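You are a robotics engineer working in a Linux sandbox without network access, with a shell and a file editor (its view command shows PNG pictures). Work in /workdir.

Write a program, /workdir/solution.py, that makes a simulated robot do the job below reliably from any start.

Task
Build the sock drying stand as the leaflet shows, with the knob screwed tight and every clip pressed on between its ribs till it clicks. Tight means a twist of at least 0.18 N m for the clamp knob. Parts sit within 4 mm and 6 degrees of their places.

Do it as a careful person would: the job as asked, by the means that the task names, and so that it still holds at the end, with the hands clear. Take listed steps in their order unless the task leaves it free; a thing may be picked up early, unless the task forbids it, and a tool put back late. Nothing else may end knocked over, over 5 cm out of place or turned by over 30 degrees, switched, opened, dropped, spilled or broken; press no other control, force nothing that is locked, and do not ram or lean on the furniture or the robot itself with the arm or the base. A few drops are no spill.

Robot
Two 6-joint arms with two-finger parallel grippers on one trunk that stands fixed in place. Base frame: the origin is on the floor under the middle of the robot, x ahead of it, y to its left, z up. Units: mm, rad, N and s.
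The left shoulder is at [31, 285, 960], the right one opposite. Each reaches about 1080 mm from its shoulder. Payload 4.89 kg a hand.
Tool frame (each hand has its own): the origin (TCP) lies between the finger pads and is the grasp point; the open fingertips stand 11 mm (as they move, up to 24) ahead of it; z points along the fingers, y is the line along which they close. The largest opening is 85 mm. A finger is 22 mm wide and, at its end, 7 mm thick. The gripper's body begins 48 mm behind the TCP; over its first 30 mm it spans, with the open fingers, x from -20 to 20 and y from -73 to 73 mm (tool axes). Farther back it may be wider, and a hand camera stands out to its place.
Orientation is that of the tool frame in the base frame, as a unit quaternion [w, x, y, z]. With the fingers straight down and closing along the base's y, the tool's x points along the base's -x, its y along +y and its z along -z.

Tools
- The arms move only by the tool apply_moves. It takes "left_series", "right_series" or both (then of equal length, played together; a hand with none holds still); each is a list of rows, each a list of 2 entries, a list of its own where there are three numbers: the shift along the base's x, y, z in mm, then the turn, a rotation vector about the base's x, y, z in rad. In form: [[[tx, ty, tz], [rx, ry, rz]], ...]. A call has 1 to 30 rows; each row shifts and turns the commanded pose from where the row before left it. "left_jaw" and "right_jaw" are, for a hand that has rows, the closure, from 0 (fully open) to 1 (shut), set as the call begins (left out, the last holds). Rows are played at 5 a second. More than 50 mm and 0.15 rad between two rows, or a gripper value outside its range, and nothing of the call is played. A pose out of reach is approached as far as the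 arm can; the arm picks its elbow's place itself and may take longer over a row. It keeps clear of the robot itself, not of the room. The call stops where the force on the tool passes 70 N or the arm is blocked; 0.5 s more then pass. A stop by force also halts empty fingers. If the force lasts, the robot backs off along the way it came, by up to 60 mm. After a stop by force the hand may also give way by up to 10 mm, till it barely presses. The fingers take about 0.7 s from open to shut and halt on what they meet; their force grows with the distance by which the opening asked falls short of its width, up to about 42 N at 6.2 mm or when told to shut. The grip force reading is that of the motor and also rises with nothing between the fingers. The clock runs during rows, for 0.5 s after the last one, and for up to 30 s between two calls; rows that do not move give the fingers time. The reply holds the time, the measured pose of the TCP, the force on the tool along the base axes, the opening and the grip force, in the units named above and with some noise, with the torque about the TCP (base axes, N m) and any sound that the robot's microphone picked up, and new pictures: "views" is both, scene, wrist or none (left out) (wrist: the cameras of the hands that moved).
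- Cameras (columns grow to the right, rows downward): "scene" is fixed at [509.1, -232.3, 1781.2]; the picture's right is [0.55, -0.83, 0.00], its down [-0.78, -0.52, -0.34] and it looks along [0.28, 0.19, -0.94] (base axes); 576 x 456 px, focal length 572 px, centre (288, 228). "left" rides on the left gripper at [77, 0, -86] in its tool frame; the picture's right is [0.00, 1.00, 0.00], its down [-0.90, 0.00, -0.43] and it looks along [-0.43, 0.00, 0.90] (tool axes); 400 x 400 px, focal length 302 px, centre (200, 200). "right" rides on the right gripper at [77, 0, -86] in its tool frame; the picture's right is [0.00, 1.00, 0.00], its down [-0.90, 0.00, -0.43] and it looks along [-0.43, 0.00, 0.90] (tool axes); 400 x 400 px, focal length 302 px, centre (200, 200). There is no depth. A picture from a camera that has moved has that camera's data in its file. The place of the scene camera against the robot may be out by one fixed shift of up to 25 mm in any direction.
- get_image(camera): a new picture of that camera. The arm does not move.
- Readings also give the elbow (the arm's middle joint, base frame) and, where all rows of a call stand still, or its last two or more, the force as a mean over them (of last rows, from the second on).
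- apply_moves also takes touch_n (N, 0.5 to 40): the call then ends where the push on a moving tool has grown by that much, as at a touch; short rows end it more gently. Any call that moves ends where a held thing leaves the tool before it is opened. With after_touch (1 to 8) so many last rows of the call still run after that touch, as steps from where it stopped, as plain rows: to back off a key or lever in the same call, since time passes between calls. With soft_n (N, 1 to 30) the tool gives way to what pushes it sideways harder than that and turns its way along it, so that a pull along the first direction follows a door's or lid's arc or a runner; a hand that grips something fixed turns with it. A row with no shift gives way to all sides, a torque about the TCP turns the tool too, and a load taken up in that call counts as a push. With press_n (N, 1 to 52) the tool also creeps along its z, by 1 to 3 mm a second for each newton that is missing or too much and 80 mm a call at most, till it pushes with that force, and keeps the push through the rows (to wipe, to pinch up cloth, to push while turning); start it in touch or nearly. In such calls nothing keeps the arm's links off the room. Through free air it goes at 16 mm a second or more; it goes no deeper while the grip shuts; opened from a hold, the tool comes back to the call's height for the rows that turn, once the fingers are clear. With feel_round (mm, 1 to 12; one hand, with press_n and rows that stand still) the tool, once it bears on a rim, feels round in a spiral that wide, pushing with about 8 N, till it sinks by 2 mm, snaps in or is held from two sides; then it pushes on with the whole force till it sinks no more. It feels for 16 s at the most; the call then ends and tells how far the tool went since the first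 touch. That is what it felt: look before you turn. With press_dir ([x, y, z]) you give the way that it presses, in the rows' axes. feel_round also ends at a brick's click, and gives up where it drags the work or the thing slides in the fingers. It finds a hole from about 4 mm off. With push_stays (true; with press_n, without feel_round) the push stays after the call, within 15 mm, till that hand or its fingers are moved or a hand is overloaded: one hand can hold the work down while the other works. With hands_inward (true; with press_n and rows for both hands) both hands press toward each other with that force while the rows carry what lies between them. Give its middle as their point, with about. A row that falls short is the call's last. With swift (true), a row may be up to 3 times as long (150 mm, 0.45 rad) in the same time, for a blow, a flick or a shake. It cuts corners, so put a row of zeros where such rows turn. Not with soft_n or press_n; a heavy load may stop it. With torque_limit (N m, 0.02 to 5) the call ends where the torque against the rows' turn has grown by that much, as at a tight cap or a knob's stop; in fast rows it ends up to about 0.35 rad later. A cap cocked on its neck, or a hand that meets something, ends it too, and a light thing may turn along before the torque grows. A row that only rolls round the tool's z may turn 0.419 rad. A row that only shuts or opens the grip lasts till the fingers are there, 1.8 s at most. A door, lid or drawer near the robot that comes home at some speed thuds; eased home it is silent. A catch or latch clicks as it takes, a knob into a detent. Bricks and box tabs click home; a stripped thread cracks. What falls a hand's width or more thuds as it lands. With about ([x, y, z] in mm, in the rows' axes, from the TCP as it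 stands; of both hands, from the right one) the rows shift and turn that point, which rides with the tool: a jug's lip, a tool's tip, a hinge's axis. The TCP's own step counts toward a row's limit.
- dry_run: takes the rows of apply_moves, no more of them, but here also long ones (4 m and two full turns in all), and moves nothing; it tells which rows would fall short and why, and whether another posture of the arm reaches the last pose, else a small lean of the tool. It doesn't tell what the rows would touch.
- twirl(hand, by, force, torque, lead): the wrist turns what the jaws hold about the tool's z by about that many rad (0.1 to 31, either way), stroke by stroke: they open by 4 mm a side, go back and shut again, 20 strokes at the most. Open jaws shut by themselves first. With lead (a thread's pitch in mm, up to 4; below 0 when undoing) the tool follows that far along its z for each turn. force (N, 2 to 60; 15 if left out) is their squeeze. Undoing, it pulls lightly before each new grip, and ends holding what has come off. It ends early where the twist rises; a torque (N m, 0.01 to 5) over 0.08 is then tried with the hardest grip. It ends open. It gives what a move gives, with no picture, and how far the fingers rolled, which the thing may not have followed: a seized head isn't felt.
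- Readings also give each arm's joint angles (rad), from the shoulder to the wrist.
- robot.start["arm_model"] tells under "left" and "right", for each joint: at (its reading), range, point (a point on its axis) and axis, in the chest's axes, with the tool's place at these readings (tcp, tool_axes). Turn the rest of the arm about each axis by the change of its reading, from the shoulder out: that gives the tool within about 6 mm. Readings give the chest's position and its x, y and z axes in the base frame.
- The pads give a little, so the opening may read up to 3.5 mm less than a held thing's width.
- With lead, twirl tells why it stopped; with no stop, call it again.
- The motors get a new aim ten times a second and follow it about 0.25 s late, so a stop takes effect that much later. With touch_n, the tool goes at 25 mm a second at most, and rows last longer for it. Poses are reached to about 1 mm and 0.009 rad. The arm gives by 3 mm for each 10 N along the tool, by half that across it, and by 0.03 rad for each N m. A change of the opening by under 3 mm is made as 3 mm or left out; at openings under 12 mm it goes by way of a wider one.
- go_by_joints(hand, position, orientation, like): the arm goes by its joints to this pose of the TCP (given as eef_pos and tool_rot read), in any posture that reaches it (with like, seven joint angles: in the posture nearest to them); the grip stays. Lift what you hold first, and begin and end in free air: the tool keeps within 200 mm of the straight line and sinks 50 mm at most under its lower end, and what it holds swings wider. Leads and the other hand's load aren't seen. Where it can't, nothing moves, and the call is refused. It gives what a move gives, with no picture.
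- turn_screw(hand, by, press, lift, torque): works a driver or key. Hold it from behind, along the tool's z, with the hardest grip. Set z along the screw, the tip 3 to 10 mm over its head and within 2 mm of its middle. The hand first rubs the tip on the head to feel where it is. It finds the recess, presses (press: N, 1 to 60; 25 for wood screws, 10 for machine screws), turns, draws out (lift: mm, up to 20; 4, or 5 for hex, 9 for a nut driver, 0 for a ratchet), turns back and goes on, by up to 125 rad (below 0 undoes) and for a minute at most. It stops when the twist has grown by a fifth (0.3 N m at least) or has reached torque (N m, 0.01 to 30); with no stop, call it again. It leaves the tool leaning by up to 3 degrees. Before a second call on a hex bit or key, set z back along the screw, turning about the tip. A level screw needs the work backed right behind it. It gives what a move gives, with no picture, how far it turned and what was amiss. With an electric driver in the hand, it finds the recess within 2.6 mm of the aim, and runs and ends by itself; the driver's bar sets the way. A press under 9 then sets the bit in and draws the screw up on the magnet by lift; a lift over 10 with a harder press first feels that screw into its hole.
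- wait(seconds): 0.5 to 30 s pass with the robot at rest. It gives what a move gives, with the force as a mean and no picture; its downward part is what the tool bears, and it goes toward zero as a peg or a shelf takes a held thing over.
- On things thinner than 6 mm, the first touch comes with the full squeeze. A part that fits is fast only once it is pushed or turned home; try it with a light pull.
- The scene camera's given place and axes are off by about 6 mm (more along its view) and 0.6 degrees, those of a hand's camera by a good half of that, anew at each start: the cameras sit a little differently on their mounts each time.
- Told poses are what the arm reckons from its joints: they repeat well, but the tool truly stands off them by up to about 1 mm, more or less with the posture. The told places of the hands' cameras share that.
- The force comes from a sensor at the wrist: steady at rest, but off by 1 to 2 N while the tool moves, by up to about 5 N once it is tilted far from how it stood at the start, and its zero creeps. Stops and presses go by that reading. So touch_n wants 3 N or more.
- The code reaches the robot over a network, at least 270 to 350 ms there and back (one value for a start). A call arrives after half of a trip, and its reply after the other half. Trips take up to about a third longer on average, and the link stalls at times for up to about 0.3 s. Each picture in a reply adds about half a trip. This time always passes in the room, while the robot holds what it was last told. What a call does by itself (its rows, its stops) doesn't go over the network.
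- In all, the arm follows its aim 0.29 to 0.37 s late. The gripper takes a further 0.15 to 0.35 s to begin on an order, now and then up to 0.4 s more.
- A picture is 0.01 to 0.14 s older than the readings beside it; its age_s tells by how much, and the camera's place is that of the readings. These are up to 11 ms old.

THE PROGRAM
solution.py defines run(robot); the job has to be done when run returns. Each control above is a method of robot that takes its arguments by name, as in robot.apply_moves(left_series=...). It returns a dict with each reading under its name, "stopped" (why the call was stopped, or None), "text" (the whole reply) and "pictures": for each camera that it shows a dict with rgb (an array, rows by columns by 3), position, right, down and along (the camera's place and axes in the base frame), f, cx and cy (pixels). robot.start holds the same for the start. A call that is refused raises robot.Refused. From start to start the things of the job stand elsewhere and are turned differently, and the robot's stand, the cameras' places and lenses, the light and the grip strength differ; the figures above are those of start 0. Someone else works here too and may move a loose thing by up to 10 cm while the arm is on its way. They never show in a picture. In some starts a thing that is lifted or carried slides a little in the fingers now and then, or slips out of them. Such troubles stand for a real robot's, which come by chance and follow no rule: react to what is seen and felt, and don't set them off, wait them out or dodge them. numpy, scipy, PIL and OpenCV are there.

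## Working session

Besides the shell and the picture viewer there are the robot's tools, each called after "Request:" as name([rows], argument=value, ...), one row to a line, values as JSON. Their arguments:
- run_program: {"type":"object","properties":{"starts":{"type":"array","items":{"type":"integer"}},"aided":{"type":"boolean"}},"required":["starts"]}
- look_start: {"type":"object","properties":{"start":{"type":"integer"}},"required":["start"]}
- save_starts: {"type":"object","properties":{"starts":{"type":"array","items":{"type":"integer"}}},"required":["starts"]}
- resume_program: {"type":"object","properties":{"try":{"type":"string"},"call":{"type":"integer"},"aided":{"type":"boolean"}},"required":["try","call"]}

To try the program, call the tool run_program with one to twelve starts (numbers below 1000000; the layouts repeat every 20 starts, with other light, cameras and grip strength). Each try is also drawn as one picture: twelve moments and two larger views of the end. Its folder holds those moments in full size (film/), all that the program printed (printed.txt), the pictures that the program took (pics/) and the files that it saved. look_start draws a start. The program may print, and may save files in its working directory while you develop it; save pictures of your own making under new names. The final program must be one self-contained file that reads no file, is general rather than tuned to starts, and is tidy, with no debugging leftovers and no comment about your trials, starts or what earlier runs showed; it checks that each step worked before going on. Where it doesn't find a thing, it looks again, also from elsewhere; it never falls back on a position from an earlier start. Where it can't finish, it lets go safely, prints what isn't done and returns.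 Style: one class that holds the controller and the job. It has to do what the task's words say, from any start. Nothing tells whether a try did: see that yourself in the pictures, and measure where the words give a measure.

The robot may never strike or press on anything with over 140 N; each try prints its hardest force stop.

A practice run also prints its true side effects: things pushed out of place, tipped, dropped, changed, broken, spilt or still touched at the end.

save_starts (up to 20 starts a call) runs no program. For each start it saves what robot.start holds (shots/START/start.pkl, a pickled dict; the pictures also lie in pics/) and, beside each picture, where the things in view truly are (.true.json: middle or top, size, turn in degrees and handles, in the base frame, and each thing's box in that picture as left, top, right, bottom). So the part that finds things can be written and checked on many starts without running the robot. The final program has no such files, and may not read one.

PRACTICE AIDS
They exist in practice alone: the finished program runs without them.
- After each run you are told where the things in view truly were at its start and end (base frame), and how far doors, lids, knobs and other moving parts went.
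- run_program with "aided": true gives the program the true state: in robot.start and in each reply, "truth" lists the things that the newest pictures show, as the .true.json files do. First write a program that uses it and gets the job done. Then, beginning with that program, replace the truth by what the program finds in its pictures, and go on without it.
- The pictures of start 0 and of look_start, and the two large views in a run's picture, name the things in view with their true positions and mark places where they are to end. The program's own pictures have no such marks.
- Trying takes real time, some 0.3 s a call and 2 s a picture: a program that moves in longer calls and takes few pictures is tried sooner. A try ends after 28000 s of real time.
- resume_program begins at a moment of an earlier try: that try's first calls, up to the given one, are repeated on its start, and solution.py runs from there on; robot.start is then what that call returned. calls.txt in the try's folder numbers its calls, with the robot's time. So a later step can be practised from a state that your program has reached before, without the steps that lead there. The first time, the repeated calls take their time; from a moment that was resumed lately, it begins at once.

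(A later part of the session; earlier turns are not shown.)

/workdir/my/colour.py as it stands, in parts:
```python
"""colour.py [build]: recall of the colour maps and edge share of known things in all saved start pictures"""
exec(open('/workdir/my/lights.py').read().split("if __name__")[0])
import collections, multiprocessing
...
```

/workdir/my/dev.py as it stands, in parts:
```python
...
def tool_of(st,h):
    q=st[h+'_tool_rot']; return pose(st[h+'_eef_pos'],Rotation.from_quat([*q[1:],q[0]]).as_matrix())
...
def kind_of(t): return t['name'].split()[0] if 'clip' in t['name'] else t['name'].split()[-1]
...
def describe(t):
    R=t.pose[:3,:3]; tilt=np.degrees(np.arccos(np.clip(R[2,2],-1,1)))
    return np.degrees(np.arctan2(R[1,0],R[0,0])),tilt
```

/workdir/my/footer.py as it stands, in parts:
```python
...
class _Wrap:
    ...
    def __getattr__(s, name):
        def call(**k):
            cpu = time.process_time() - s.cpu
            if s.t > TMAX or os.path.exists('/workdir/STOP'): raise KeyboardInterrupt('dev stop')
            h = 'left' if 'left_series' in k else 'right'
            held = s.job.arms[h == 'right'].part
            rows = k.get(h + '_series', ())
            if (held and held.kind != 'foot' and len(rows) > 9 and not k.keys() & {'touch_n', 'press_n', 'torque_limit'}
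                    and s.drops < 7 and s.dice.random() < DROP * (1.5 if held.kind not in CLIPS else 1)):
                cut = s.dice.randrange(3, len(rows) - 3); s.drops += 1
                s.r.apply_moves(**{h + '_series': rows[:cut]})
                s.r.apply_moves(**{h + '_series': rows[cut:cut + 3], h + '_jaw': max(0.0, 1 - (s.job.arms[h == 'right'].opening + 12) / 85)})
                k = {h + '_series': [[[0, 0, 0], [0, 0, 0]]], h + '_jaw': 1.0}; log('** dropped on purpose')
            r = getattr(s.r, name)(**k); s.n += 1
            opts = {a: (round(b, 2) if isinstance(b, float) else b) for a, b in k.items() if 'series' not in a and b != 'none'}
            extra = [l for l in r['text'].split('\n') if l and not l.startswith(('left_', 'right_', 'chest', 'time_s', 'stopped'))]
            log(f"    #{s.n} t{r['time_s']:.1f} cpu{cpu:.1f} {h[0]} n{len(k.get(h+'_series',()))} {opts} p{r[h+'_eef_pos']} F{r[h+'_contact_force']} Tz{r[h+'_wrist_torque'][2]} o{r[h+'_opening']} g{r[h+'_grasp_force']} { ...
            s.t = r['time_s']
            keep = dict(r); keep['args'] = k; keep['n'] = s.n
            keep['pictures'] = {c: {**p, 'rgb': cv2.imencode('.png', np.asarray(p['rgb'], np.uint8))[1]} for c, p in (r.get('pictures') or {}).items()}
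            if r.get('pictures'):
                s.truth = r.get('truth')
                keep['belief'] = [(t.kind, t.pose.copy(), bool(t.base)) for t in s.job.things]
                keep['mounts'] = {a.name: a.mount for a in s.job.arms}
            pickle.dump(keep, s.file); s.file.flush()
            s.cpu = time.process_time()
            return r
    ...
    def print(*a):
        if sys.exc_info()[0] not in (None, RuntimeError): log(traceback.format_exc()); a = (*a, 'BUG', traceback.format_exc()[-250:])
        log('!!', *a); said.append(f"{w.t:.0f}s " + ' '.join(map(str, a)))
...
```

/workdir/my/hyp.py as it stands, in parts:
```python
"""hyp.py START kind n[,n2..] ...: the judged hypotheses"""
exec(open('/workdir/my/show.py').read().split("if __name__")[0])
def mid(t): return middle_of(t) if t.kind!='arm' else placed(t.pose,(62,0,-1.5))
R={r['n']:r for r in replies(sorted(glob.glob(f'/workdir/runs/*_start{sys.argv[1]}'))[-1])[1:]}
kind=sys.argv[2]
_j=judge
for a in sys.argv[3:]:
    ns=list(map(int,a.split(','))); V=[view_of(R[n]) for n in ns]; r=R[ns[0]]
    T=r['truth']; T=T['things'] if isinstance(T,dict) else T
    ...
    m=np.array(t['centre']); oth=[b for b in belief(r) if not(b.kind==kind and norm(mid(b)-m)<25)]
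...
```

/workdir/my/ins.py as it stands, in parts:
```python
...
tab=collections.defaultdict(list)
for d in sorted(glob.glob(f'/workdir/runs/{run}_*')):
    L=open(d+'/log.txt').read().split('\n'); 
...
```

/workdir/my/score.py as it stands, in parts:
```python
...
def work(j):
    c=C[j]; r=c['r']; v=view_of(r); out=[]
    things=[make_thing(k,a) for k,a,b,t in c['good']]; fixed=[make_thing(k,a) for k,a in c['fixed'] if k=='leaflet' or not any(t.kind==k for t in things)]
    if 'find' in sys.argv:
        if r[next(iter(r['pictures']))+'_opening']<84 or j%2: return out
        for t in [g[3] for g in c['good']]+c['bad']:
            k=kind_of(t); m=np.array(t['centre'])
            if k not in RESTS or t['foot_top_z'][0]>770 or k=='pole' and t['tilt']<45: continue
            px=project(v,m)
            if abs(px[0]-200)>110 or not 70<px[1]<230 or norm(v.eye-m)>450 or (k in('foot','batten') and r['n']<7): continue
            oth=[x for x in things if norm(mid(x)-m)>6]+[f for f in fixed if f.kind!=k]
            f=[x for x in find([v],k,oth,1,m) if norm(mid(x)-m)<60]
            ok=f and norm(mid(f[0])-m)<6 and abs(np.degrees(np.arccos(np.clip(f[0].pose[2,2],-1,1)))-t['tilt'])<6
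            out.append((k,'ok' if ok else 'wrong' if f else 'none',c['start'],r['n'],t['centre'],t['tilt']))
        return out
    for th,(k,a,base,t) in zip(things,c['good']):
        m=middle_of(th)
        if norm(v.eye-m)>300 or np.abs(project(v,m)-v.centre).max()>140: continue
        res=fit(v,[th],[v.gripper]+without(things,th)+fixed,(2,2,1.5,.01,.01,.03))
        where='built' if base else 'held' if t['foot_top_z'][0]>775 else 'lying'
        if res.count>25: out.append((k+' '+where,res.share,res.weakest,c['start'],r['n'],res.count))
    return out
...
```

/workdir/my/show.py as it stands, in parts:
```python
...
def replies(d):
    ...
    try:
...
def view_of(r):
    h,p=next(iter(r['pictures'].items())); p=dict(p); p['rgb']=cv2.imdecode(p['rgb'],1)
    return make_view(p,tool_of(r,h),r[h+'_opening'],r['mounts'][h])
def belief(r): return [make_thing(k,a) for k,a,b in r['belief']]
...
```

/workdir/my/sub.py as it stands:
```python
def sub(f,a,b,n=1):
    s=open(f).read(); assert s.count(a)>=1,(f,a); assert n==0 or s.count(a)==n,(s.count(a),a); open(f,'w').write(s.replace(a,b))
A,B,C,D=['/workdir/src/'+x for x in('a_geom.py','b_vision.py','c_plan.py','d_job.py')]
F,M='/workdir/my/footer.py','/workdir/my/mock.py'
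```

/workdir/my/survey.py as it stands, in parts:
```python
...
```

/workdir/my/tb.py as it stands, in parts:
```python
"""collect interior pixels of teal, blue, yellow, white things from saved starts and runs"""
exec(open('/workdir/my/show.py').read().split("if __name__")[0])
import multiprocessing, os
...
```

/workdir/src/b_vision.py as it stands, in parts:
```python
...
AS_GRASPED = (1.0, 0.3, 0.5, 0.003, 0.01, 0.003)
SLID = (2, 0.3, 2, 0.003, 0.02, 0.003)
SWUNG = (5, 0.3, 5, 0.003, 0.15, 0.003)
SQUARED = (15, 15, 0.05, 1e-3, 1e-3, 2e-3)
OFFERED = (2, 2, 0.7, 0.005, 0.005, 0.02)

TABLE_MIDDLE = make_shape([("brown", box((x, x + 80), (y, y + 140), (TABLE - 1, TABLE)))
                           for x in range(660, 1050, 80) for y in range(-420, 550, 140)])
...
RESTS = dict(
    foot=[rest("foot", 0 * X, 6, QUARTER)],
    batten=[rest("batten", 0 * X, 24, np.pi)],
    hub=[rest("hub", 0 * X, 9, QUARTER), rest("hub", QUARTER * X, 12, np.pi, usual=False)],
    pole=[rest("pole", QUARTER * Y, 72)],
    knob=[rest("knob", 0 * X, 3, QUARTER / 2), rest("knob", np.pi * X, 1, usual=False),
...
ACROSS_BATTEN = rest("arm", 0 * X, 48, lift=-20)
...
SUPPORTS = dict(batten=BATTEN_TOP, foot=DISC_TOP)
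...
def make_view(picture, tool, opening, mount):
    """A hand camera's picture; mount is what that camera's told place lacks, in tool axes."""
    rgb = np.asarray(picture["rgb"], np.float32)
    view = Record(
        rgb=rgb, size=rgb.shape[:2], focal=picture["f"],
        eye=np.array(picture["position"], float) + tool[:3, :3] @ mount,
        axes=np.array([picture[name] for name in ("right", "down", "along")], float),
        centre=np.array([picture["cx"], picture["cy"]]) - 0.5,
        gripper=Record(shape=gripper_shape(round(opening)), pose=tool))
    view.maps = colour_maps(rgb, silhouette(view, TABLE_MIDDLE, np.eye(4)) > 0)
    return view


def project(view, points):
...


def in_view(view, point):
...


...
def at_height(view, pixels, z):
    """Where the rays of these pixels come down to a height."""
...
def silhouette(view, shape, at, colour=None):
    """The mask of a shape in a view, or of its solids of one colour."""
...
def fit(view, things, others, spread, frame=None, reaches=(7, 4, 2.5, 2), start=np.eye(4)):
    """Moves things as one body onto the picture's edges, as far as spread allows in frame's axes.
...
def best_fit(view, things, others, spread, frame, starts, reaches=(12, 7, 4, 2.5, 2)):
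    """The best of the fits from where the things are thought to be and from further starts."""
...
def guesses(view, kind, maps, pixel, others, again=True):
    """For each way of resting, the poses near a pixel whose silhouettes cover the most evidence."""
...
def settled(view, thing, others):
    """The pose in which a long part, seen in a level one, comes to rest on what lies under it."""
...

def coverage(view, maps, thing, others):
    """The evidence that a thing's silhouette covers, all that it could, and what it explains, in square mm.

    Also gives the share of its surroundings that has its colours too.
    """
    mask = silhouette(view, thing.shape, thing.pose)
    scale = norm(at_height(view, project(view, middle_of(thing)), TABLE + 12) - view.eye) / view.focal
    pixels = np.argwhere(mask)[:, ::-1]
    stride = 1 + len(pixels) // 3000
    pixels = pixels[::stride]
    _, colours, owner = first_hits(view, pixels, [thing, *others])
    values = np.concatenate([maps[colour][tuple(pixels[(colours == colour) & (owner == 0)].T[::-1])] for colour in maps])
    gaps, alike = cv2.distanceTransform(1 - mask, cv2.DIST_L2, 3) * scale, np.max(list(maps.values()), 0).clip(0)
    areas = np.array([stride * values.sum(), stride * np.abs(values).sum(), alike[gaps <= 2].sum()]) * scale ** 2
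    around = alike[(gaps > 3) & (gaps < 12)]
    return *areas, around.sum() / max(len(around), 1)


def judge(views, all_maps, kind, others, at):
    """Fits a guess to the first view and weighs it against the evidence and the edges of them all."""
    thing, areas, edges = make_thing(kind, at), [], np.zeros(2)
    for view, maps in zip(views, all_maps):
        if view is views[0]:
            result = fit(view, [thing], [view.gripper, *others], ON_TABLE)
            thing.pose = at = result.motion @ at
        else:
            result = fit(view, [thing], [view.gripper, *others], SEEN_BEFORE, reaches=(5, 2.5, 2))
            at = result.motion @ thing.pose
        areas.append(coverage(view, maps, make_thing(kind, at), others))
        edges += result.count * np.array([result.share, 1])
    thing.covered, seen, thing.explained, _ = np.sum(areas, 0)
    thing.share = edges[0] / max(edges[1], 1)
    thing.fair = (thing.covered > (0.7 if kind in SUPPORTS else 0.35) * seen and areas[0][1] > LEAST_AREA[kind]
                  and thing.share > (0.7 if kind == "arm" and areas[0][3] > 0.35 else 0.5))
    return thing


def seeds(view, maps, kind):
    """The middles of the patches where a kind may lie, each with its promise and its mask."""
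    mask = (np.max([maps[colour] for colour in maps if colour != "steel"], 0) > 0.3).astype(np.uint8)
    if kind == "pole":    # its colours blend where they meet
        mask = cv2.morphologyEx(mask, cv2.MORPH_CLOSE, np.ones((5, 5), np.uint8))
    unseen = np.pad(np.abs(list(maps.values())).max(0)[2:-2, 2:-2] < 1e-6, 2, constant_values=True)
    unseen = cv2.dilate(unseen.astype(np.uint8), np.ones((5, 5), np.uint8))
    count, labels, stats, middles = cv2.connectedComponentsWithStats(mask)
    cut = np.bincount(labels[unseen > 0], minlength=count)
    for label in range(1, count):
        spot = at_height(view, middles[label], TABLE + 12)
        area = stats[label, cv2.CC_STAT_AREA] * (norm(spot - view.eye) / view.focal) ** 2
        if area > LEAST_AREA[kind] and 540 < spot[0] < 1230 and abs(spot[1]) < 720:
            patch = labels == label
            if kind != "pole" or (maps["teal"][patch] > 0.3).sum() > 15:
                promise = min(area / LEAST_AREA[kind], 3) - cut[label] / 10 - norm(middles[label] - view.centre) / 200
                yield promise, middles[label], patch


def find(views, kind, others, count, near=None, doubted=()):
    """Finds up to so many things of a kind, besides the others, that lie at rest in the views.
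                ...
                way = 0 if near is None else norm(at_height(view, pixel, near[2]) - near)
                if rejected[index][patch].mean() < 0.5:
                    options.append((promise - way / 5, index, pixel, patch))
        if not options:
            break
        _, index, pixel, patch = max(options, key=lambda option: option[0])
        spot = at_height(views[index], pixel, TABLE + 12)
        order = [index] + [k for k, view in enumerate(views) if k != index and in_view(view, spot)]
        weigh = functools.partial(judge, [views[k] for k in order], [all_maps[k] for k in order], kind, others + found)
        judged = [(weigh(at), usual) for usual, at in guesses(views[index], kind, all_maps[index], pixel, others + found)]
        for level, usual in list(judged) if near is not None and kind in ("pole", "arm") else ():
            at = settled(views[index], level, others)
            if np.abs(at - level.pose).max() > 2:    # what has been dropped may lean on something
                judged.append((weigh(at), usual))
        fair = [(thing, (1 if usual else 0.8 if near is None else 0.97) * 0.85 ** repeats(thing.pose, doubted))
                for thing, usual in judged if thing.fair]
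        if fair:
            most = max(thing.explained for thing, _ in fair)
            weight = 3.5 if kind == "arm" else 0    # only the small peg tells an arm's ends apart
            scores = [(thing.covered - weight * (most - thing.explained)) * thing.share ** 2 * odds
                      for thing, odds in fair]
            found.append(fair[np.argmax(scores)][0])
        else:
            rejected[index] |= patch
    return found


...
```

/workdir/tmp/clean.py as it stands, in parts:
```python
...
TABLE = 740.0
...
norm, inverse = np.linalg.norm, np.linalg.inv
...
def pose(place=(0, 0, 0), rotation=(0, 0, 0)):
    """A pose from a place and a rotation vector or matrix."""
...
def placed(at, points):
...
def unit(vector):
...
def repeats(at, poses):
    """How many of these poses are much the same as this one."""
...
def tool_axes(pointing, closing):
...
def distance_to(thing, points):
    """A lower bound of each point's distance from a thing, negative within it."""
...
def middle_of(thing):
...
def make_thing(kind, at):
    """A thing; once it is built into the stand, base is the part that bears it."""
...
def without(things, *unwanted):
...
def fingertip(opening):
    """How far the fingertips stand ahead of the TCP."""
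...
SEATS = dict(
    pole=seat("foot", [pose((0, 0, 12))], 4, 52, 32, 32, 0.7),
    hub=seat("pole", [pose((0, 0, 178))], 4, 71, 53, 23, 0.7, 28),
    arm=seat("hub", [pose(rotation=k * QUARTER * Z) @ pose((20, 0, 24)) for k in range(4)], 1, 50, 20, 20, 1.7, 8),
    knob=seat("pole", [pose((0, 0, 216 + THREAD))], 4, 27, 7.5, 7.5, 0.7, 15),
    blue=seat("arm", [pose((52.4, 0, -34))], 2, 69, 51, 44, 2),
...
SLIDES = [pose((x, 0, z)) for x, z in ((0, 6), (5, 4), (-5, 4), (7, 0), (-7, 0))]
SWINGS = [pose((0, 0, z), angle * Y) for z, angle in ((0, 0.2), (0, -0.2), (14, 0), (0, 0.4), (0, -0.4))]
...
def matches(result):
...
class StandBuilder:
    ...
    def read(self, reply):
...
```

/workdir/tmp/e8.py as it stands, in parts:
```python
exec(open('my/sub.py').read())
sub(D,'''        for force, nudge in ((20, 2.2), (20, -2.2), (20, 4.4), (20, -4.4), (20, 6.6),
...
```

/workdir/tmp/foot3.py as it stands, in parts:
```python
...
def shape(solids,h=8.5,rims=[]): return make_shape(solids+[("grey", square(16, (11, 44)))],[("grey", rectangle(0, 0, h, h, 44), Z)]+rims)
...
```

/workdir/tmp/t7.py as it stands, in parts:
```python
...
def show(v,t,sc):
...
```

View /workdir/tmp/a.png

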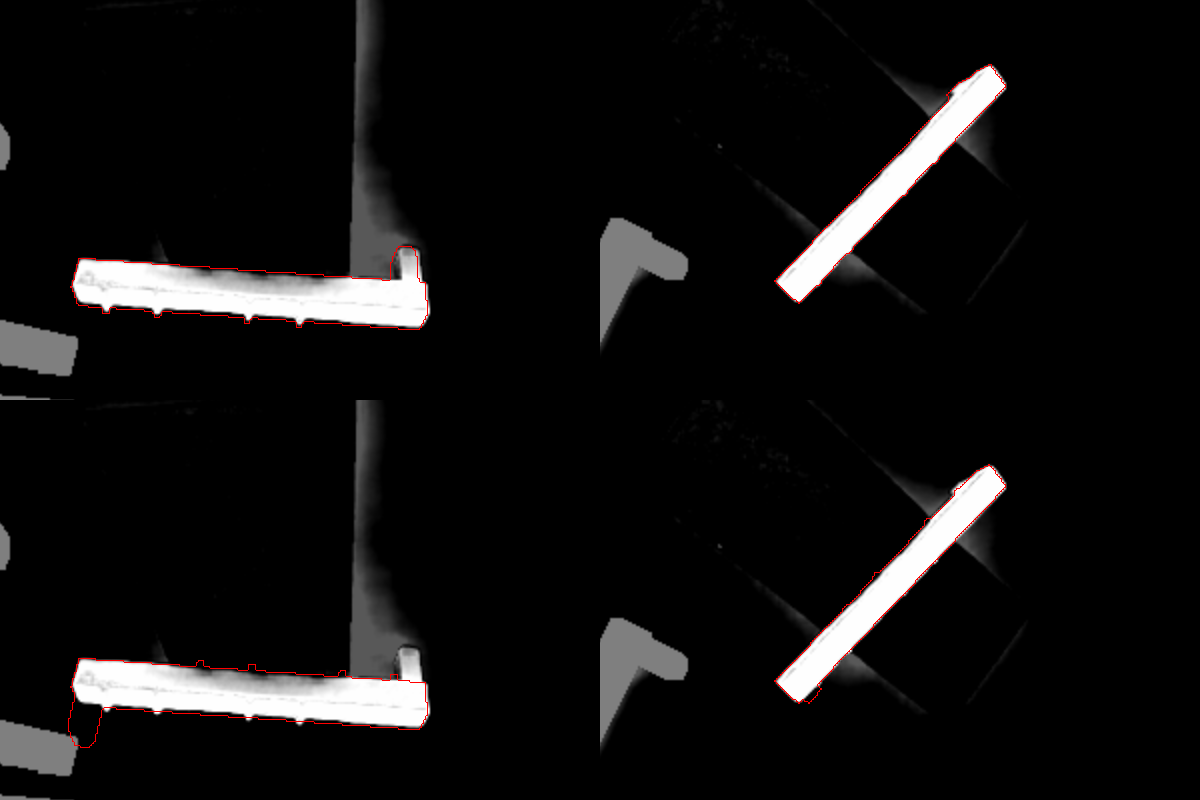

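```bash
cd /workdir; export OPENBLAS_NUM_THREADS=1; python3 - <<'EOF'
exec(open('my/sub.py').read())
sub(B,'''def coverage(view, maps, thing, others):
    """The evidence that a thing's silhouette covers, all that it could, and what it explains, in square mm.

    Also gives the share of its surroundings that has its colours too.
    """
    mask = silhouette(view, thing.shape, thing.pose)
    scale = norm(at_height(view, project(view, middle_of(thing)), TABLE + 12) - view.eye) / view.focal
''','''def unsettled(views, thing, others):
    """The pose of a part that may lie on others, fitted freely to one view and in depth to the next."""
    thing, first = make_thing(thing.kind, thing.pose), views[0]
    for view, spread in zip([*views[:2], first], (FREELY, IN_DEPTH, ASKANT)[:2 * len(views) - 1]):
        ray = unit(middle_of(thing) - first.eye)
        frame = pose(middle_of(thing), tool_axes(ray, unit(np.cross(ray, first.axes[0]))))
        thing.pose = fit(view, [thing], [view.gripper, *others], spread, frame, (14, 8, 4, 2.5)).motion @ thing.pose
    return thing.pose


def coverage(view, maps, thing, others, spot):
    """The evidence that a thing's silhouette covers, all that it could, and what it explains, in square mm at a spot.

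    Also gives the share of its surroundings that has its colours too.
    """
    mask, scale = silhouette(view, thing.shape, thing.pose), norm(spot - view.eye) / view.focal
''')
sub(B,"def judge(views, all_maps, kind, others, at):","def judge(views, all_maps, kind, others, spot, at):")
sub(B,"coverage(view, maps, make_thing(kind, at), others))","coverage(view, maps, make_thing(kind, at), others, spot))")
sub(B,'''OFFERED = (2, 2, 0.7, 0.005, 0.005, 0.02)
''','''OFFERED = (2, 2, 0.7, 0.005, 0.005, 0.02)
FREELY, IN_DEPTH, ASKANT = (15, 15, 5, 0.2, 0.2, 0.3), (1, 1, 20, 0.05, 0.05, 0.05), (2, 2, 0.05, 0.02, 0.02, 0.02)
''')
s=open(B).read()
a=s.index("        weigh = functools.partial(judge"); b=s.index("    return found\n")
s=s[:a]+'''        thing = identify([views[k] for k in order], [all_maps[k] for k in order], kind, others + found, pixel,
                         near is not None, doubted)
        if thing:
            found.append(thing)
        else:
            rejected[index] |= patch
'''+s[b:]
s=s.replace('''def seeds(view, maps, kind):''','''def identify(views, all_maps, kind, others, pixel, fallen, doubted):
    """The thing of a kind that best explains what lies at a pixel of the first view, or None."""
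    first, spot = views[0], at_height(views[0], pixel, TABLE + 12)
    weigh = functools.partial(judge, views, all_maps, kind, others, spot)
    levels = [(weigh(at), 1 if usual else 0.97 if fallen else 0.8)
              for usual, at in guesses(first, kind, all_maps[0], pixel, others)]
    judged = list(levels)
    if fallen and kind in ("pole", "arm"):    # what has been dropped may lean on something
        judged += [(weigh(at), odds) for level, odds in levels
                   if np.abs((at := settled(first, level, others)) - level.pose).max() > 2]
    if fallen and kind not in SUPPORTS and not any(thing.fair and thing.share > 0.85 for thing, _ in judged):
        for level, odds in levels:
            thing = weigh(unsettled(views, level, others))
            if thing.share > 0.7 and -4 < placed(thing.pose, thing.shape.corners)[:, 2].min() - TABLE < 50:
                judged.append((thing, 0.7 * odds))
    fair = [(thing, odds * 0.85 ** repeats(thing.pose, doubted)) for thing, odds in judged if thing.fair]
    most = max((thing.explained for thing, _ in fair), default=0)
    weight = 3.5 if kind == "arm" else 0    # only the small peg tells an arm's ends apart
    scores = [(thing.covered - weight * (most - thing.explained)) * thing.share ** 2 * odds for thing, odds in fair]
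    return fair[np.argmax(scores)][0] if fair else None


def seeds(view, maps, kind):''')
open(B,'w').write(s)
sub('my/colour.py',"x,oth)","x,oth,middle_of(x))")
EOF
cat > my/lean.py <<'EOF'
"""lean.py RUN..: views in which a loose part leans; find with one and two views"""
exec(open('/workdir/my/show.py').read().split("if __name__")[0])
import collections
def mid(t): return middle_of(t) if t.kind!='arm' else placed(t.pose,(62,0,-1.5))
tilt=lambda p: np.degrees(np.arccos(np.clip(p[2,2],-1,1)))
def level(k,t):
    for w in RESTS[k]+[ACROSS_BATTEN]*(k=='arm'):
        p=w.poses[0]
        if abs(tilt(p)-t['tilt'])<3 or k=='hub' and abs(180-t['tilt'])<3:
            if any(abs(mid(make_thing(k,p))[2]+h-t['centre'][2])<2.5 for h in (0,12,24)): return True
for run in sys.argv[1:]:
  for d in sorted(glob.glob(f'runs/{run}_*')):
    G=collections.defaultdict(list)
    for r in replies(d)[1:]:
        if not r['pictures'] or not r.get('truth') or r['n']<7: continue
        h=next(iter(r['pictures']))
        if r[h+'_opening']<84: continue
        T=r['truth']; T=T['things'] if isinstance(T,dict) else T
        for t in T:
            k=kind_of(t)
            if k in SEATS and t['foot_top_z'][0]<775 and t['centre'][2]<810 and not level(k,t):
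                p=r['pictures'][h]; w=np.array(t['centre'])-p['position']; px=np.array([w@p['right'],w@p['down']])/(w@p['along'])*p['f']
                if abs(px[0])<110 and -130<px[1]<30 and norm(w)<400: G[k,tuple(np.round(np.array(t['centre'])/6)),round(t['tilt']/5)].append((r,t))
    for (k,_,_),L in G.items():
        r,t=L[0]; m=np.array(t['centre']); v=view_of(r)
        if k=='arm' and abs(t['tilt']-14)<3: continue
        oth=[b for b in belief(r) if not(b.kind==k and norm(mid(b)-m)<40)]
        res=[]; sets=[[v]]
        far=max(L,key=lambda x:norm(unit(np.array(next(iter(x[0]['pictures'].values()))['position'])-m)-unit(v.eye-m)))
        if far[0] is not r: sets.append([view_of(far[0]),v])
        for V in sets:
            t0=time.time(); f=find(V,k,oth,1,m)
            res.append(f"{(mid(f[0])-m).round().astype(int).tolist()} t{tilt(f[0].pose):.0f} s{f[0].share:.2f} {time.time()-t0:.1f}s" if f else 'none')
        print(d[-3:],k,r['n'],far[0]['n'],m.astype(int).tolist(),'tilt',t['tilt'],'|',' | '.join(res))
EOF
python3 my/lean.py 010 016 017 2>&1 | cut -c1-170 | tail -40
```

```text
321 arm 43 43 [852, 271, 761] tilt 20 | [9, -6, -12] t9 s0.98 0.8s
323 pole 21 23 [916, 284, 759] tilt 86 | [2, -1, -1] t85 s0.97 0.3s | [2, -1, 0] t86 s0.97 0.4s
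325 pole 24 26 [875, -108, 758] tilt 95 | [1, 1, 0] t95 s0.93 0.6s | [1, 1, 0] t95 s0.93 0.6s
325 pole 41 42 [868, -102, 758] tilt 95 | [-3, 2, 0] t95 s0.98 1.2s | [1, -1, 0] t95 s0.98 1.2s
329 hub 13 33 [765, 152, 776] tilt 6 | [0, -2, -3] t5 s1.00 0.1s | [0, 0, -1] t6 s0.99 0.3s
329 hub 44 87 [859, 297, 765] tilt 29 | none | [0, 0, 0] t30 s0.90 0.3s
335 hub 66 101 [831, -107, 758] tilt 13 | [0, -1, -2] t13 s1.00 0.1s | [-1, -1, 1] t13 s0.88 0.3s
337 pole 83 85 [839, 395, 762] tilt 87 | [-1, 6, -9] t90 s0.79 1.1s | [-1, 0, -1] t88 s0.80 1.2s
337 arm 83 85 [802, 364, 763] tilt 69 | [23, -6, -17] t90 s0.76 0.5s | [23, -6, -17] t90 s0.66 0.7s
337 arm 140 141 [745, -114, 757] tilt 87 | [0, -2, -11] t90 s0.98 0.8s | [0, -2, 3] t89 s0.88 1.6s
```

```bash
cd /workdir; export OPENBLAS_NUM_THREADS=1; cat > tmp/e.py <<'EOF'
exec(open('/workdir/my/show.py').read().split("if __name__")[0])
R={r['n']:r for r in replies('runs/017_start329')[1:]}
for kind,m,ns in (('hub',np.array([859,297,765.]),range(44,70)),('blue',np.array([1007,2,763.]),range(28,70))):
  for n in ns:
    if n in R and R[n]['pictures']:
        v=view_of(R[n]); px=project(v,m)
        if in_view(v,m) and (m-v.eye)@v.axes[2]>0:
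            oth=[b for b in belief(R[n]) if not(b.kind==kind and norm(middle_of(b)-m)<40)]
            f=find([v],kind,oth,1,m)
            print(kind,n,px.round(),[((middle_of(x)-m).round(),round(describe(x)[1]),round(x.share,2)) for x in f])
print([(t['name'],t['centre'],t['tilt'],t['yaw']) for t in R[47]['truth'] if 'blue' in t['name']] if isinstance(R[47]['truth'],list) else [(t['name'],t['centre'],t['tilt'],t['yaw']) for t in R[47]['truth']['things'] if 'blue' in t['name']])
EOF
python3 tmp/e.py | cut -c1-150 | head -40
```

```text
hub 44 [142. 173.] []
hub 45 [ 44. 171.] []
hub 46 [  8. 116.] []
hub 47 [338. 173.] []
hub 48 [137. 246.] []
hub 50 [108.  48.] [(array([ 1., -2., -4.]), 30, np.float64(0.99))]
hub 51 [331. 149.] [(array([-1.,  1., -3.]), 28, np.float64(0.99))]
hub 52 [ 51. 368.] []
hub 63 [315. 218.] []
hub 64 [302. 247.] []
hub 65 [347.  49.] []
hub 66 [136. 247.] []
hub 68 [311. 130.] [(array([  3.,   4., -13.]), 0, np.float64(0.8))]
hub 69 [199. 134.] [(array([ 2.,  1., -4.]), 30, np.float64(0.99))]
blue 28 [ 90. 287.] [(array([ 3.,  2., -0.]), 90, np.float64(0.96))]
blue 32 [243. 339.] [(array([ 1., -2., -0.]), 90, np.float64(0.9))]
blue 35 [178. 309.] [(array([4., 1., 0.]), 90, np.float64(0.98))]
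blue 36 [203. 139.] [(array([ 2.,  1., -0.]), 90, np.float64(0.9))]
blue 38 [196. 158.] [(array([-1., -0., -0.]), 90, np.float64(0.87))]
blue 47 [60. 59.] [(array([ 1., -1., -0.]), 90, np.float64(0.87))]
blue 49 [389. 252.] [(array([-0., -1., -0.]), 90, np.float64(0.98))]
blue 52 [123. 126.] [(array([1., 1., 0.]), 90, np.float64(0.94))]
blue 61 [382. 364.] []
blue 63 [ 93. 274.] [(array([ 2., -3., -0.]), 90, np.float64(0.97))]
blue 64 [ 99. 325.] [(array([ 2., -2., -0.]), 90, np.float64(0.93))]
blue 65 [ 76. 167.] [(array([-0., -1., -0.]), 90, np.float64(0.85))]
blue 67 [389. 255.] [(array([-0., -1., -0.]), 90, np.float64(0.99))]
[('blue sock clip', [804.0, -67.0, 748.0], 90, 177.0), ('blue sock clip', [1007.0, 2.0, 763.0], 90, 35.0), ('blue sock clip', [1058.0, -252.0, 748.0],
```

```bash
cd /workdir; export OPENBLAS_NUM_THREADS=1; time python3 my/score.py 010,016 find | cut -c1-250; time python3 my/stest.py 2>&1 | tail -4 | cut -c1-200; sed -n '335,470p' runs/017_start335/log.txt | grep -v '    #' | cut -c1-200 | head -40
```

```text
arm Counter({'ok': 85, 'wrong': 5}) ['107#3w', '117#3w', '313#105w', '313#107w', '313#123w']
blue Counter({'ok': 73, 'none': 2}) ['112#5n', '112#147n']
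foot Counter({'ok': 38, 'none': 3}) ['114#180n', '114#182n', '114#185n']
hub Counter({'ok': 13}) []
knob Counter({'ok': 21, 'wrong': 2}) ['112#5w', '301#6w']
pole Counter({'ok': 18}) []
yellow Counter({'ok': 19}) []
010_start114 lay14 n18 area [ 634. -405.] [1167.  543.] batten[np.float64(455.0)] worst3.2 minshare0.84 6s 
010_start117 lay17 n18 area [ 632. -269.] [1049.  621.] batten[np.float64(605.0)] worst3.6 minshare0.69 5s 
010_start118 lay18 n18 area [ 633. -443.] [1046.  491.] batten[np.float64(431.0)] worst3.9 minshare0.61 6s 
010_start119 lay19 n18 area [ 628. -427.] [1071.  543.] batten[np.float64(416.0)] worst3.6 minshare0.54 5s 
  see_held arm@[737.0, -39.0, 1005.0] -> None err[-1.2, 0.8, -1.5] yaw77/77.0 tilt0/1
  refit pole@[733.0, -61.0, 752.0] -> fit(n334 s0.98 w0.99) err[-1.1, 0.8, -0.5] yaw-103/167.0 tilt1/1
  refit hub@[731.0, -64.0, 930.0] -> fit(n334 s0.98 w0.99) err[-1.0, 0.4, -0.0] yaw-13/-103.0 tilt3/3
  refit arm@[726.0, -85.0, 953.0] -> fit(n35 s1.00 w1.00) err[-0.7, 0.3, -0.6] yaw-103/-103.0 tilt6/6
  push_home arm@[735.0, -46.0, 954.0] -> True err[-3.4, -7.0, -52.8] yaw77/77.0 tilt0/1
  refit pole@[733.0, -61.0, 752.0] -> fit(n464 s0.88 w0.64) err[-0.6, 0.5, 0.5] yaw-103/167.0 tilt1/0
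  refit hub@[732.0, -62.0, 930.0] -> fit(n461 s0.95 w0.87) err[-1.2, 0.5, -0.0] yaw-13/-103.0 tilt1/0
  refit arm@[727.0, -81.0, 954.0] -> fit(n48 s1.00 w1.00) err[-0.8, 0.7, -0.2] yaw-103/-103.0 tilt3/3
  refit arm@[736.0, -42.0, 954.0] -> fit(n164 s0.97 w0.72) err[-1.0, 0.4, -0.3] yaw77/77.0 tilt3/3
  fit_seated arm@[736.0, -42.0, 954.0] -> fit(n164 s1.00 w1.00) err[-1.0, 0.4, -0.3] yaw77/77.0 tilt3/3
carry_out plan(arm@[886.0, 266.0, 778.0] up[0.0, 0.0, -1.0] left w12 dir[-0.01, -0.26, -0.97] cost2.6 HANDOVER@[740.0, -302.0, 1008.0] seat@[712.0, -57.0, 954.0])
  refit arm@[885.0, 269.0, 778.0] -> fit(n177 s0.90 w0.56) err[-0.6, 3.5, 17.5] yaw87/-92.0 tilt180/0
take left arm@[885.0, 269.0, 778.0] .
hand_over left plan(arm@[885.0, 269.0, 778.0] up[-0.0, 0.0, -1.0] left w12 dir[-0.01, -0.26, -0.97] cost2.6 HANDOVER@[740.0, -302.0, 1008.0] seat@[712.0, -57.0, 954.0]) [889.7, 350.9, 841.1] hd87.5 up
  see_held arm@[739.0, -301.0, 1008.0] -> None err[0.6, 16.9, 2.9] yaw-26/143.0 tilt90/90
  refit arm@[739.0, -301.0, 1008.0] -> fit(n88 s0.60 w0.13) err[0.9, 17.1, 2.8] yaw-29/140.0 tilt90/90
  refit arm@[738.0, -296.0, 1006.0] -> fit(n71 s0.57 w0.53) err[-0.0, 25.1, 0.6] yaw79/140.0 tilt87/90
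take right arm@[738.0, -296.0, 1006.0] .
seat_part right . None
  see_held arm@[702.0, -55.0, 1004.0] -> None err[-2.9, 0.6, -22.4] yaw167/-13.0 tilt0/179
  refit pole@[733.0, -61.0, 752.0] -> fit(n446 s0.93 w0.95) err[-1.5, 0.1, 0.5] yaw-103/167.0 tilt1/0
  refit hub@[731.0, -62.0, 930.0] -> fit(n447 s0.93 w0.95) err[-2.5, -0.3, -0.0] yaw-13/-103.0 tilt1/0
  refit arm@[726.0, -82.0, 954.0] -> fit(n119 s1.00 w1.00) err[-2.0, -0.2, -1.6] yaw-103/-103.0 tilt4/3
  refit arm@[735.0, -43.0, 954.0] -> fit(n105 s0.99 w0.89) err[-2.5, -0.3, 1.7] yaw77/77.0 tilt1/3
  push_home arm@[711.0, -58.0, 951.0] -> True err[7.0, -2.1, -75.1] yaw167/-13.0 tilt1/179
  refit pole@[733.0, -61.0, 752.0] -> fit(n588 s0.77 w0.46) err[-1.1, -0.0, 0.5] yaw-103/167.0 tilt1/0
  refit hub@[731.0, -63.0, 930.0] -> fit(n593 s0.76 w0.47) err[-2.0, -0.5, -0.0] yaw-13/-103.0 tilt1/0
  refit arm@[726.0, -82.0, 954.0] -> fit(n113 s0.94 w0.82) err[-1.8, -0.3, 0.5] yaw-103/-103.0 tilt2/3
  refit arm@[735.0, -43.0, 954.0] -> fit(n101 s0.99 w0.97) err[-1.9, -0.2, 1.3] yaw77/77.0 tilt2/3
  refit arm@[711.0, -58.0, 953.0] -> fit(n164 s0.07 w0.06) err[-63.1, 98.1, 0.5] yaw167/-103.0 tilt1/3
  fit_seated arm@[711.0, -58.0, 953.0] -> fit(n159 s0.06 w0.05) err[-63.1, 98.1, 0.5] yaw167/-103.0 tilt1/3
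!! Setback: the arm did not stay in its seat.
search 
  refit pole@[733.0, -61.0, 752.0] -> fit(n356 s0.98 w0.99) err[-0.8, 0.2, 0.5] yaw-103/167.0 tilt0/0
  refit hub@[732.0, -62.0, 930.0] -> fit(n356 s0.98 w0.99) err[-1.3, -0.2, -0.0] yaw-13/-103.0 tilt1/0
  refit arm@[727.0, -82.0, 954.0] -> fit(n66 s1.00 w1.00) err[-1.2, -0.1, 0.4] yaw-103/-103.0 tilt2/3
  refit arm@[736.0, -42.0, 954.0] -> fit(n115 s1.00 w1.00) err[-1.1, 0.1, 1.1] yaw77/77.0 tilt2/3
  fit_seated arm@[712.0, -58.0, 954.0] -> fit(n138 s0.03 w0.03) err[-62.4, 98.4, 1.1] yaw167/-103.0 tilt1/3
  found_seated arm@[711.0, -58.0, 953.0] -> False err[-63.1, 98.1, 0.5] yaw167/-103.0 tilt1/3
  refit batten@[868.0, 329.0, 740.0] -> fit(n131 s0.91 w0.80) 
real	0m57.646s
user	1m50.997s
sys	0m1.218s

real	1m19.999s
user	2m35.983s
sys	0m1.219s
```

```bash
cd /workdir; export OPENBLAS_NUM_THREADS=1; cat > my/held.py <<'EOF'
"""held.py RUN..: fit of held parts (as in see_held)"""
exec(open('/workdir/my/show.py').read().split("if __name__")[0])
import collections, multiprocessing
def mid(t): return middle_of(t) if t.kind!='arm' else placed(t.pose,(62,0,-1.5))
def work(d):
    out=[]
    for r in replies(d)[1:]:
        if not r['pictures'] or not r.get('truth'): continue
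        h=next(iter(r['pictures']))
        if r[h+'_grasp_force']<20 or r[h+'_opening']<5: continue
        tool=tool_of(r,h); pads=tool@pose((fingertip(r[h+'_opening'])-8)*Z); th=belief(r)
        c=[t for t in th if t.kind in SEATS and distance_to(t,[pads[:3,3]])[0]<9]
        if not c: continue
        part=c[0]; v=view_of(r); others=[v.gripper]+without(th,part)
        result=fit(v,[part],others,AS_GRASPED,pads)
        for spread,starts in ((SLID,SLIDES),(SWUNG,SWINGS)):
            if spread is SLID or not matches(result):
                rival=best_fit(v,[part],others,spread,pads,starts)
                if rival.share>max(result.share+.1,.75*(spread is SWUNG)): result=rival
        if matches(result): part.pose=result.motion@part.pose
        T=r['truth']; T=T['things'] if isinstance(T,dict) else T
        c=[t for t in T if kind_of(t)==part.kind and norm(mid(part)-t['centre'])<60]
        e=min([(round(norm(mid(part)-t['centre']),1),round(describe(part)[1]-t['tilt'])) for t in c],default=None)
        out.append((part.kind,result.share,result.weakest,result.count,d[-3:]+'#'+str(r['n']),e))
    return out
with multiprocessing.Pool(2) as p: O=sum(p.map(work,[d for run in sys.argv[1:] for d in sorted(glob.glob(f'runs/{run}_*'))],1),[])
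G=collections.defaultdict(list)
for o in O: G[o[0]].append(o)
for k,L in G.items():
    print(k,len(L),'share',np.percentile([o[1] for o in L],[2,10,50]).round(2),'count',np.percentile([o[3] for o in L],[2,10,50]).round())
    print('   low',*[f'{o[4]}:s{o[1]:.2f},w{o[2]:.2f},n{o[3]},{o[5]}'.replace('np.float64','').replace(' ','') for o in sorted(L,key=lambda o:o[1]+o[2])[:7]])
    print('   bad',*[f'{o[4]}:s{o[1]:.2f},w{o[2]:.2f},n{o[3]},{o[5]}'.replace('np.float64','').replace(' ','') for o in L if o[5] and (o[5][0]>5 or abs(o[5][1])>6 and k!='hub')][:8])
EOF
python3 my/held.py 010 016 017 | cut -c1-330
```

```text
pole 15 share [0.77 0.77 0.9 ] count [49. 50. 52.]
   low 308#43:s0.77,w0.50,n49,((1.2),-1) 118#28:s0.81,w0.51,n54,((0.8),0) 324#30:s0.77,w0.56,n53,((6.7),-3) 110#40:s0.85,w0.54,n52,((1.8),0) 107#21:s0.78,w0.62,n50,((2.4),0) 333#43:s0.85,w0.59,n52,((1.8),-1) 114#29:s0.90,w0.82,n55,((0.5),0)
   bad 110#47:s0.92,w0.82,n52,((5.1),0) 324#30:s0.77,w0.56,n53,((6.7),-3)
arm 19 share [0.06 0.07 0.75] count [ 64.  65. 113.]
   low 326#145:s0.07,w0.02,n137,((38.3),-1) 103#81:s0.06,w0.04,n100,((11.6),-3) 310#61:s0.06,w0.08,n67,((19.8),15) 114#84:s0.14,w0.05,n64,((21.1),2) 326#177:s0.11,w0.12,n105,((13.3),2) 325#172:s0.20,w0.13,n113,((10.1),2) 316#56:s0.23,w0.18,n121,((7.4),2)
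   bad 103#81:s0.06,w0.04,n100,((11.6),-3) 105#95:s0.27,w0.17,n67,((20.6),3) 110#176:s0.30,w0.26,n119,((14.6),2) 114#84:s0.14,w0.05,n64,((21.1),2) 117#126:s0.88,w0.88,n132,((6.1),-3) 310#61:s0.06,w0.08,n67,((19.8),15) 316#56:s0.23,w0.18,n121,((7.4),2) 325#172:s0.20,w0.13,n113,((10.1),2)
blue 4 share [0.16 0.31 0.79] count [192. 193. 196.]
   low 105#217:s0.12,w0.09,n210,((23.6),-13) 323#237:s0.77,w0.72,n199,((1.0),-2) 106#183:s0.80,w0.75,n194,((0.9),-1) 312#212:s0.95,w0.91,n192,((1.2),-1)
   bad 105#217:s0.12,w0.09,n210,((23.6),-13)
yellow 2 share [0.86 0.87 0.87] count [183. 186. 204.]
   low 324#295:s0.86,w0.85,n182,((1.8),0) 322#303:s0.88,w0.85,n225,((2.3),0)
   bad
hub 1 share [0.02 0.02 0.02] count [418. 418. 418.]
   low 326#113:s0.02,w0.02,n418,((29.8),0)
   bad 326#113:s0.02,w0.02,n418,((29.8),0)
```

```bash
cd /workdir; export OPENBLAS_NUM_THREADS=1; python3 my/lg.py 326 140 147 | cut -c1-200 | head -30; grep -h "see_held" runs/01[067]_*/log.txt | sed 's/.*see_held \([a-z]*\)@.*err\[\(.*\)\] yaw.*/\1 \2/' | awk -F'[ ,]+' '{e=sqrt($2*$2+$3*$3+$4*$4); n[$1]++; if(e>5) b[$1]=b[$1]" "int(e)} END{for(k in n) print k,n[k],b[k]}'
```

```text
  #140 t473.0 r n1 {j: 1.0} p[701.0,193.3,889.0] F[-0.3,-0.9,3.1] Tz-0.01 o12.1 g38.3 
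  #141 t474.6 l n1 {j: 0.62} p[760.1,202.6,890.7] F[-0.6,-4.7,0.3] Tz-0.08 o32.0 g0.1 
  #142 t476.6 l n5 {V} p[771.4,234.3,924.4] F[-1.2,-4.2,-0.2] Tz-0.01 o32.0 g0.0 
  #143 t482.3 l n23 {} p[520.3,450.2,1050.1] F[0.7,-0.7,0.4] Tz0.02 o32.0 g0.0 
seat_part right . None
  #144 t489.4 r n30 {} p[699.7,-50.7,1044.7] F[0.4,-0.2,-0.8] Tz0.0 o12.1 g37.8 
  #145 t491.0 r n3 {V} p[663.6,-51.6,1032.3] F[0.2,0.2,0.1] Tz0.0 o12.1 g37.4 
  see_held arm@[691.0,-56.0,1005.0] -> None err[0.7,0.8,-1.4] yaw168/168.0 tilt0/1
  refit pole@[715.0,-61.0,752.0] -> fit(n330 s0.96 w0.97) err[0.2,1.3,-0.6] yaw-101/-101.0 tilt1/0
  refit hub@[718.0,-60.0,930.0] -> fit(n329 s0.96 w0.97) err[1.4,1.7,-0.1] yaw79/169.0 tilt2/2
  refit arm@[738.0,-65.0,953.0] -> fit(n37 s1.00 w1.00) err[1.1,2.3,0.9] yaw-11/-11.0 tilt3/5
  #146 t493.1 r n4 {} p[672.6,-52.0,1007.5] F[-0.3,0.1,0.5] Tz0.0 o12.1 g37.4 
  #147 t494.5 r n2 {T: 4.5} p[671.8,-53.2,1003.7] F[0.1,-0.3,0.8] Tz-0.01 o12.1 g37.8 
pole 44  5
yellow 160 
arm 229  6 12 11 6 5 5 9 9 17 22 6
hub 47 
knob 32 
blue 154 
```

```bash
cd /workdir; export OPENBLAS_NUM_THREADS=1; python3 - <<'EOF'
exec(open('my/sub.py').read())
f='my/held.py'
sub(f,"    for r in replies(d)[1:]:\n","    RR=replies(d)\n    for prev,r in zip(RR,RR[1:]):\n")
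sub(f,"tool=tool_of(r,h); pads=","tool=tool_of(prev,h); pads=")
sub(f,"part=c[0]; v=","part=c[0]; mo=tool_of(r,h)@inverse(tool); part.pose=mo@part.pose; pads=mo@pads; v=")
EOF
python3 my/held.py 010 016 017 | cut -c1-420
```

```text
hub 47 share [0.82 0.87 0.94] count [335. 362. 401.]
   low 106#30:s0.68,w0.75,n239,((0.8),0) 326#78:s0.83,w0.71,n441,((2.1),0) 326#71:s0.86,w0.69,n405,((2.2),0) 313#12:s0.87,w0.73,n395,((1.3),-1) 326#113:s0.86,w0.76,n432,((1.6),0) 335#114:s0.87,w0.76,n452,((1.2),0) 312#46:s0.89,w0.79,n343,((1.2),0)
   bad
pole 44 share [0.69 0.81 0.94] count [37. 46. 52.]
   low 326#62:s0.69,w0.25,n45,((0.9),0) 323#28:s0.69,w0.43,n53,((1.0),-1) 304#29:s0.76,w0.50,n53,((3.7),-2) 105#21:s0.87,w0.58,n52,((2.0),0) 327#30:s0.80,w0.64,n189,((1.2),0) 312#35:s0.87,w0.58,n52,((1.5),0) 324#30:s0.80,w0.66,n51,((5.6),-3)
   bad 324#30:s0.80,w0.66,n51,((5.6),-3)
arm 229 share [0.5  0.73 0.88] count [ 50.  63. 126.]
   low 300#96:s0.23,w0.19,n98,((1.3),0) 103#66:s0.44,w0.26,n177,((12.0),-5) 311#114:s0.48,w0.27,n109,((1.0),0) 310#95:s0.48,w0.38,n110,((1.0),0) 103#61:s0.50,w0.41,n180,((10.6),-4) 107#79:s0.50,w0.49,n104,((0.8),0) 118#65:s0.57,w0.46,n163,((0.6),0)
   bad 103#61:s0.50,w0.41,n180,((10.6),-4) 103#66:s0.44,w0.26,n177,((12.0),-5) 110#121:s0.81,w0.80,n118,((6.1),-8) 117#126:s0.84,w0.83,n130,((5.2),-4) 304#61:s0.81,w0.68,n131,((5.9),0) 315#95:s0.57,w0.54,n150,((9.7),-165) 315#102:s0.59,w0.58,n147,((9.1),-171) 335#156:s0.53,w0.52,n163,((17.2),0)
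knob 32 share [0.61 0.67 0.83] count [ 90.  93. 100.]
   low 323#160:s0.63,w0.38,n119,((1.1),-3) 102#111:s0.58,w0.46,n96,((0.9),0) 337#20:s0.67,w0.40,n144,((1.3),0) 114#111:s0.72,w0.47,n97,((1.8),1) 308#124:s0.70,w0.51,n109,((2.6),-1) 105#104:s0.70,w0.52,n100,((1.8),0) 305#152:s0.66,w0.56,n111,((1.7),0)
   bad
blue 154 share [0.63 0.75 0.86] count [ 58. 117. 173.]
   low 326#295:s0.54,w0.42,n99,((1.3),0) 311#12:s0.56,w0.41,n118,((6.6),0) 105#217:s0.63,w0.45,n181,((2.6),-11) 326#302:s0.86,w0.24,n38,((1.4),0) 311#225:s0.65,w0.55,n143,((1.0),1) 119#143:s0.61,w0.59,n181,((2.1),1) 322#210:s0.64,w0.58,n216,((1.4),1)
   bad 105#217:s0.63,w0.45,n181,((2.6),-11) 311#12:s0.56,w0.41,n118,((6.6),0)
yellow 160 share [0.68 0.75 0.87] count [ 40. 115. 186.]
   low 323#258:s0.55,w0.37,n88,((0.4),-1) 326#342:s0.80,w0.20,n231,((1.8),-1) 311#273:s0.53,w0.51,n116,((4.5),0) 326#312:s0.70,w0.38,n182,((1.7),0) 303#219:s0.64,w0.61,n211,((2.1),-2) 118#227:s0.71,w0.55,n132,((1.9),0) 110#355:s0.80,w0.48,n214,((2.2),-1)
   bad
```

```bash
cd /workdir; export OPENBLAS_NUM_THREADS=1; sed -n '28,95p' runs/017_start326/log.txt | grep -v '    #' | cut -c1-180 | head -30; python3 my/hyp.py 326 pole 21 23 23,21 | cut -c1-150
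```

```text
take left pole@[699.0, 266.0, 753.0] .
seat_part left . [699.2, 354.6, 839.6] hd89.8 up[0.71, -0.0, -0.71]
** dropped on purpose
!! Setback: the pole slipped out of the hand.
search 
  found_seated pole@[780.0, 91.0, 828.0] -> False err[131.4, -237.2, 163.4] yaw9/90.0 tilt40/90
  second_look arm@[912.0, 200.0, 760.0] -> [911.8, 200.0, 760.1] hd-126.4 up[-0.15, -0.0, 0.99] err[-55.5, -141.1, 3.1] yaw-126/-95.0 tilt9/90
  restore arm@[912.0, 200.0, 760.0] -> None err[-55.5, -141.1, 3.1] yaw-126/-95.0 tilt9/90
  refit batten@[832.0, 387.0, 740.0] -> fit(n87 s0.60 w0.51) 
  refit batten@[832.0, 387.0, 740.0] -> fit(n104 s0.58 w0.50) 
  refit batten@[831.0, 387.0, 740.0] -> fit(n140 s0.75 w0.67) 
  refit batten@[832.0, 389.0, 740.0] -> fit(n132 s0.87 w0.68) 
  refit batten@[832.0, 387.0, 740.0] -> fit(n137 s0.66 w0.53) 
  second_look pole@[913.0, 168.0, 753.0] -> [912.8, 167.6, 753.0] hd84.7 up[-1.0, -0.0, 0.0] err[18.5, 95.6, -0.0] yaw47/-126.0 tilt90/90
  restore pole@[913.0, 168.0, 753.0] -> None err[18.5, 95.6, -0.0] yaw47/-126.0 tilt90/90
carry_out plan(pole@[913.0, 168.0, 753.0] up[-1.0, -0.0, 0.0] left w16 dir[-0.07, -0.7, -0.71] cost2.8 seat@[715.0, -62.0, 752.0])
  refit foot@[715.0, -62.0, 740.0] -> fit(n279 s0.98 w0.97) err[-0.9, 0.1, -0.0] yaw-13/-13.0 tilt0/0
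  refit pole@[913.0, 168.0, 753.0] -> fit(n181 s0.15 w0.15) err[18.5, 95.6, -0.0] yaw47/-126.0 tilt90/90
!! Setback: the pole is not where it was.
search 
  found_seated pole@[913.0, 168.0, 753.0] -> False err[18.5, 95.6, -0.0] yaw47/-126.0 tilt90/90
  refit batten@[832.0, 387.0, 740.0] -> fit(n139 s0.47 w0.24) 
  refit batten@[832.0, 388.0, 740.0] -> fit(n103 s0.77 w0.68) 
  second_look pole@[925.0, 373.0, 753.0] -> [924.7, 372.6, 753.0] hd-94.7 up[-1.0, -0.0, -0.0] err[10.2, 70.5, -0.0] yaw152/-126.0 tilt90/90
  restore pole@[925.0, 373.0, 753.0] -> None err[10.2, 70.5, -0.0] yaw152/-126.0 tilt90/90
carry_out plan(pole@[925.0, 373.0, 753.0] up[-1.0, -0.0, -0.0] left w16 dir[0.04, 0.5, -0.87] cost3.6 seat@[715.0, -62.0, 752.0])
  refit foot@[715.0, -62.0, 740.0] -> fit(n279 s0.98 w0.97) err[-0.9, 0.0, -0.1] yaw-13/-13.0 tilt0/0
  refit pole@[925.0, 373.0, 753.0] -> fit(n186 s0.34 w0.06) err[10.2, 70.5, -0.0] yaw152/-126.0 tilt90/90
!! Setback: the pole is not where it was.
search 
21 [905.0, 187.0, 753.0] -126.0 90
   * [-1. -0. -0.] yaw -117 tilt 90 cov 3205 expl 3762 share 0.96 True
     [-15. -16.  -0.] yaw -116 tilt 90 cov 2863 expl 3723 share 0.91 True
23 [905.0, 187.0, 753.0] -126.0 90
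     [16. 95. -4.] yaw 107 tilt 99 cov 1001 expl 2022 share 0.50 True
     [ 17. 101.  -0.] yaw -99 tilt 90 cov 1046 expl 2061 share 0.47 False
     [16. 85. -1.] yaw -40 tilt 92 cov 920 expl 1951 share 0.50 True
     [15. 82. -0.] yaw -108 tilt 90 cov 758 expl 1949 share 0.49 False
     [14. 80. 32.] yaw 85 tilt 93 cov 469 expl 2042 share 0.34 False
     [13. 66. 29.] yaw 85 tilt 89 cov 210 expl 1981 share 0.28 False
23,21 [905.0, 187.0, 753.0] -126.0 90
     [ 19. 108. -15.] yaw 3 tilt 92 cov 2735 expl 4580 share 0.63 True
     [ 21. 129. -15.] yaw 0 tilt 89 cov 2756 expl 4595 share 0.62 True
     [ 17.  97. -13.] yaw 88 tilt 97 cov 2677 expl 4417 share 0.62 True
     [ 17.  93. -13.] yaw -12 tilt 91 cov 2444 expl 4307 share 0.57 True
     [ 17. 101.  -0.] yaw -99 tilt 90 cov 2557 expl 4560 share 0.43 False
     [15. 82. -0.] yaw -108 tilt 90 cov 1862 expl 4349 share 0.41 False
```

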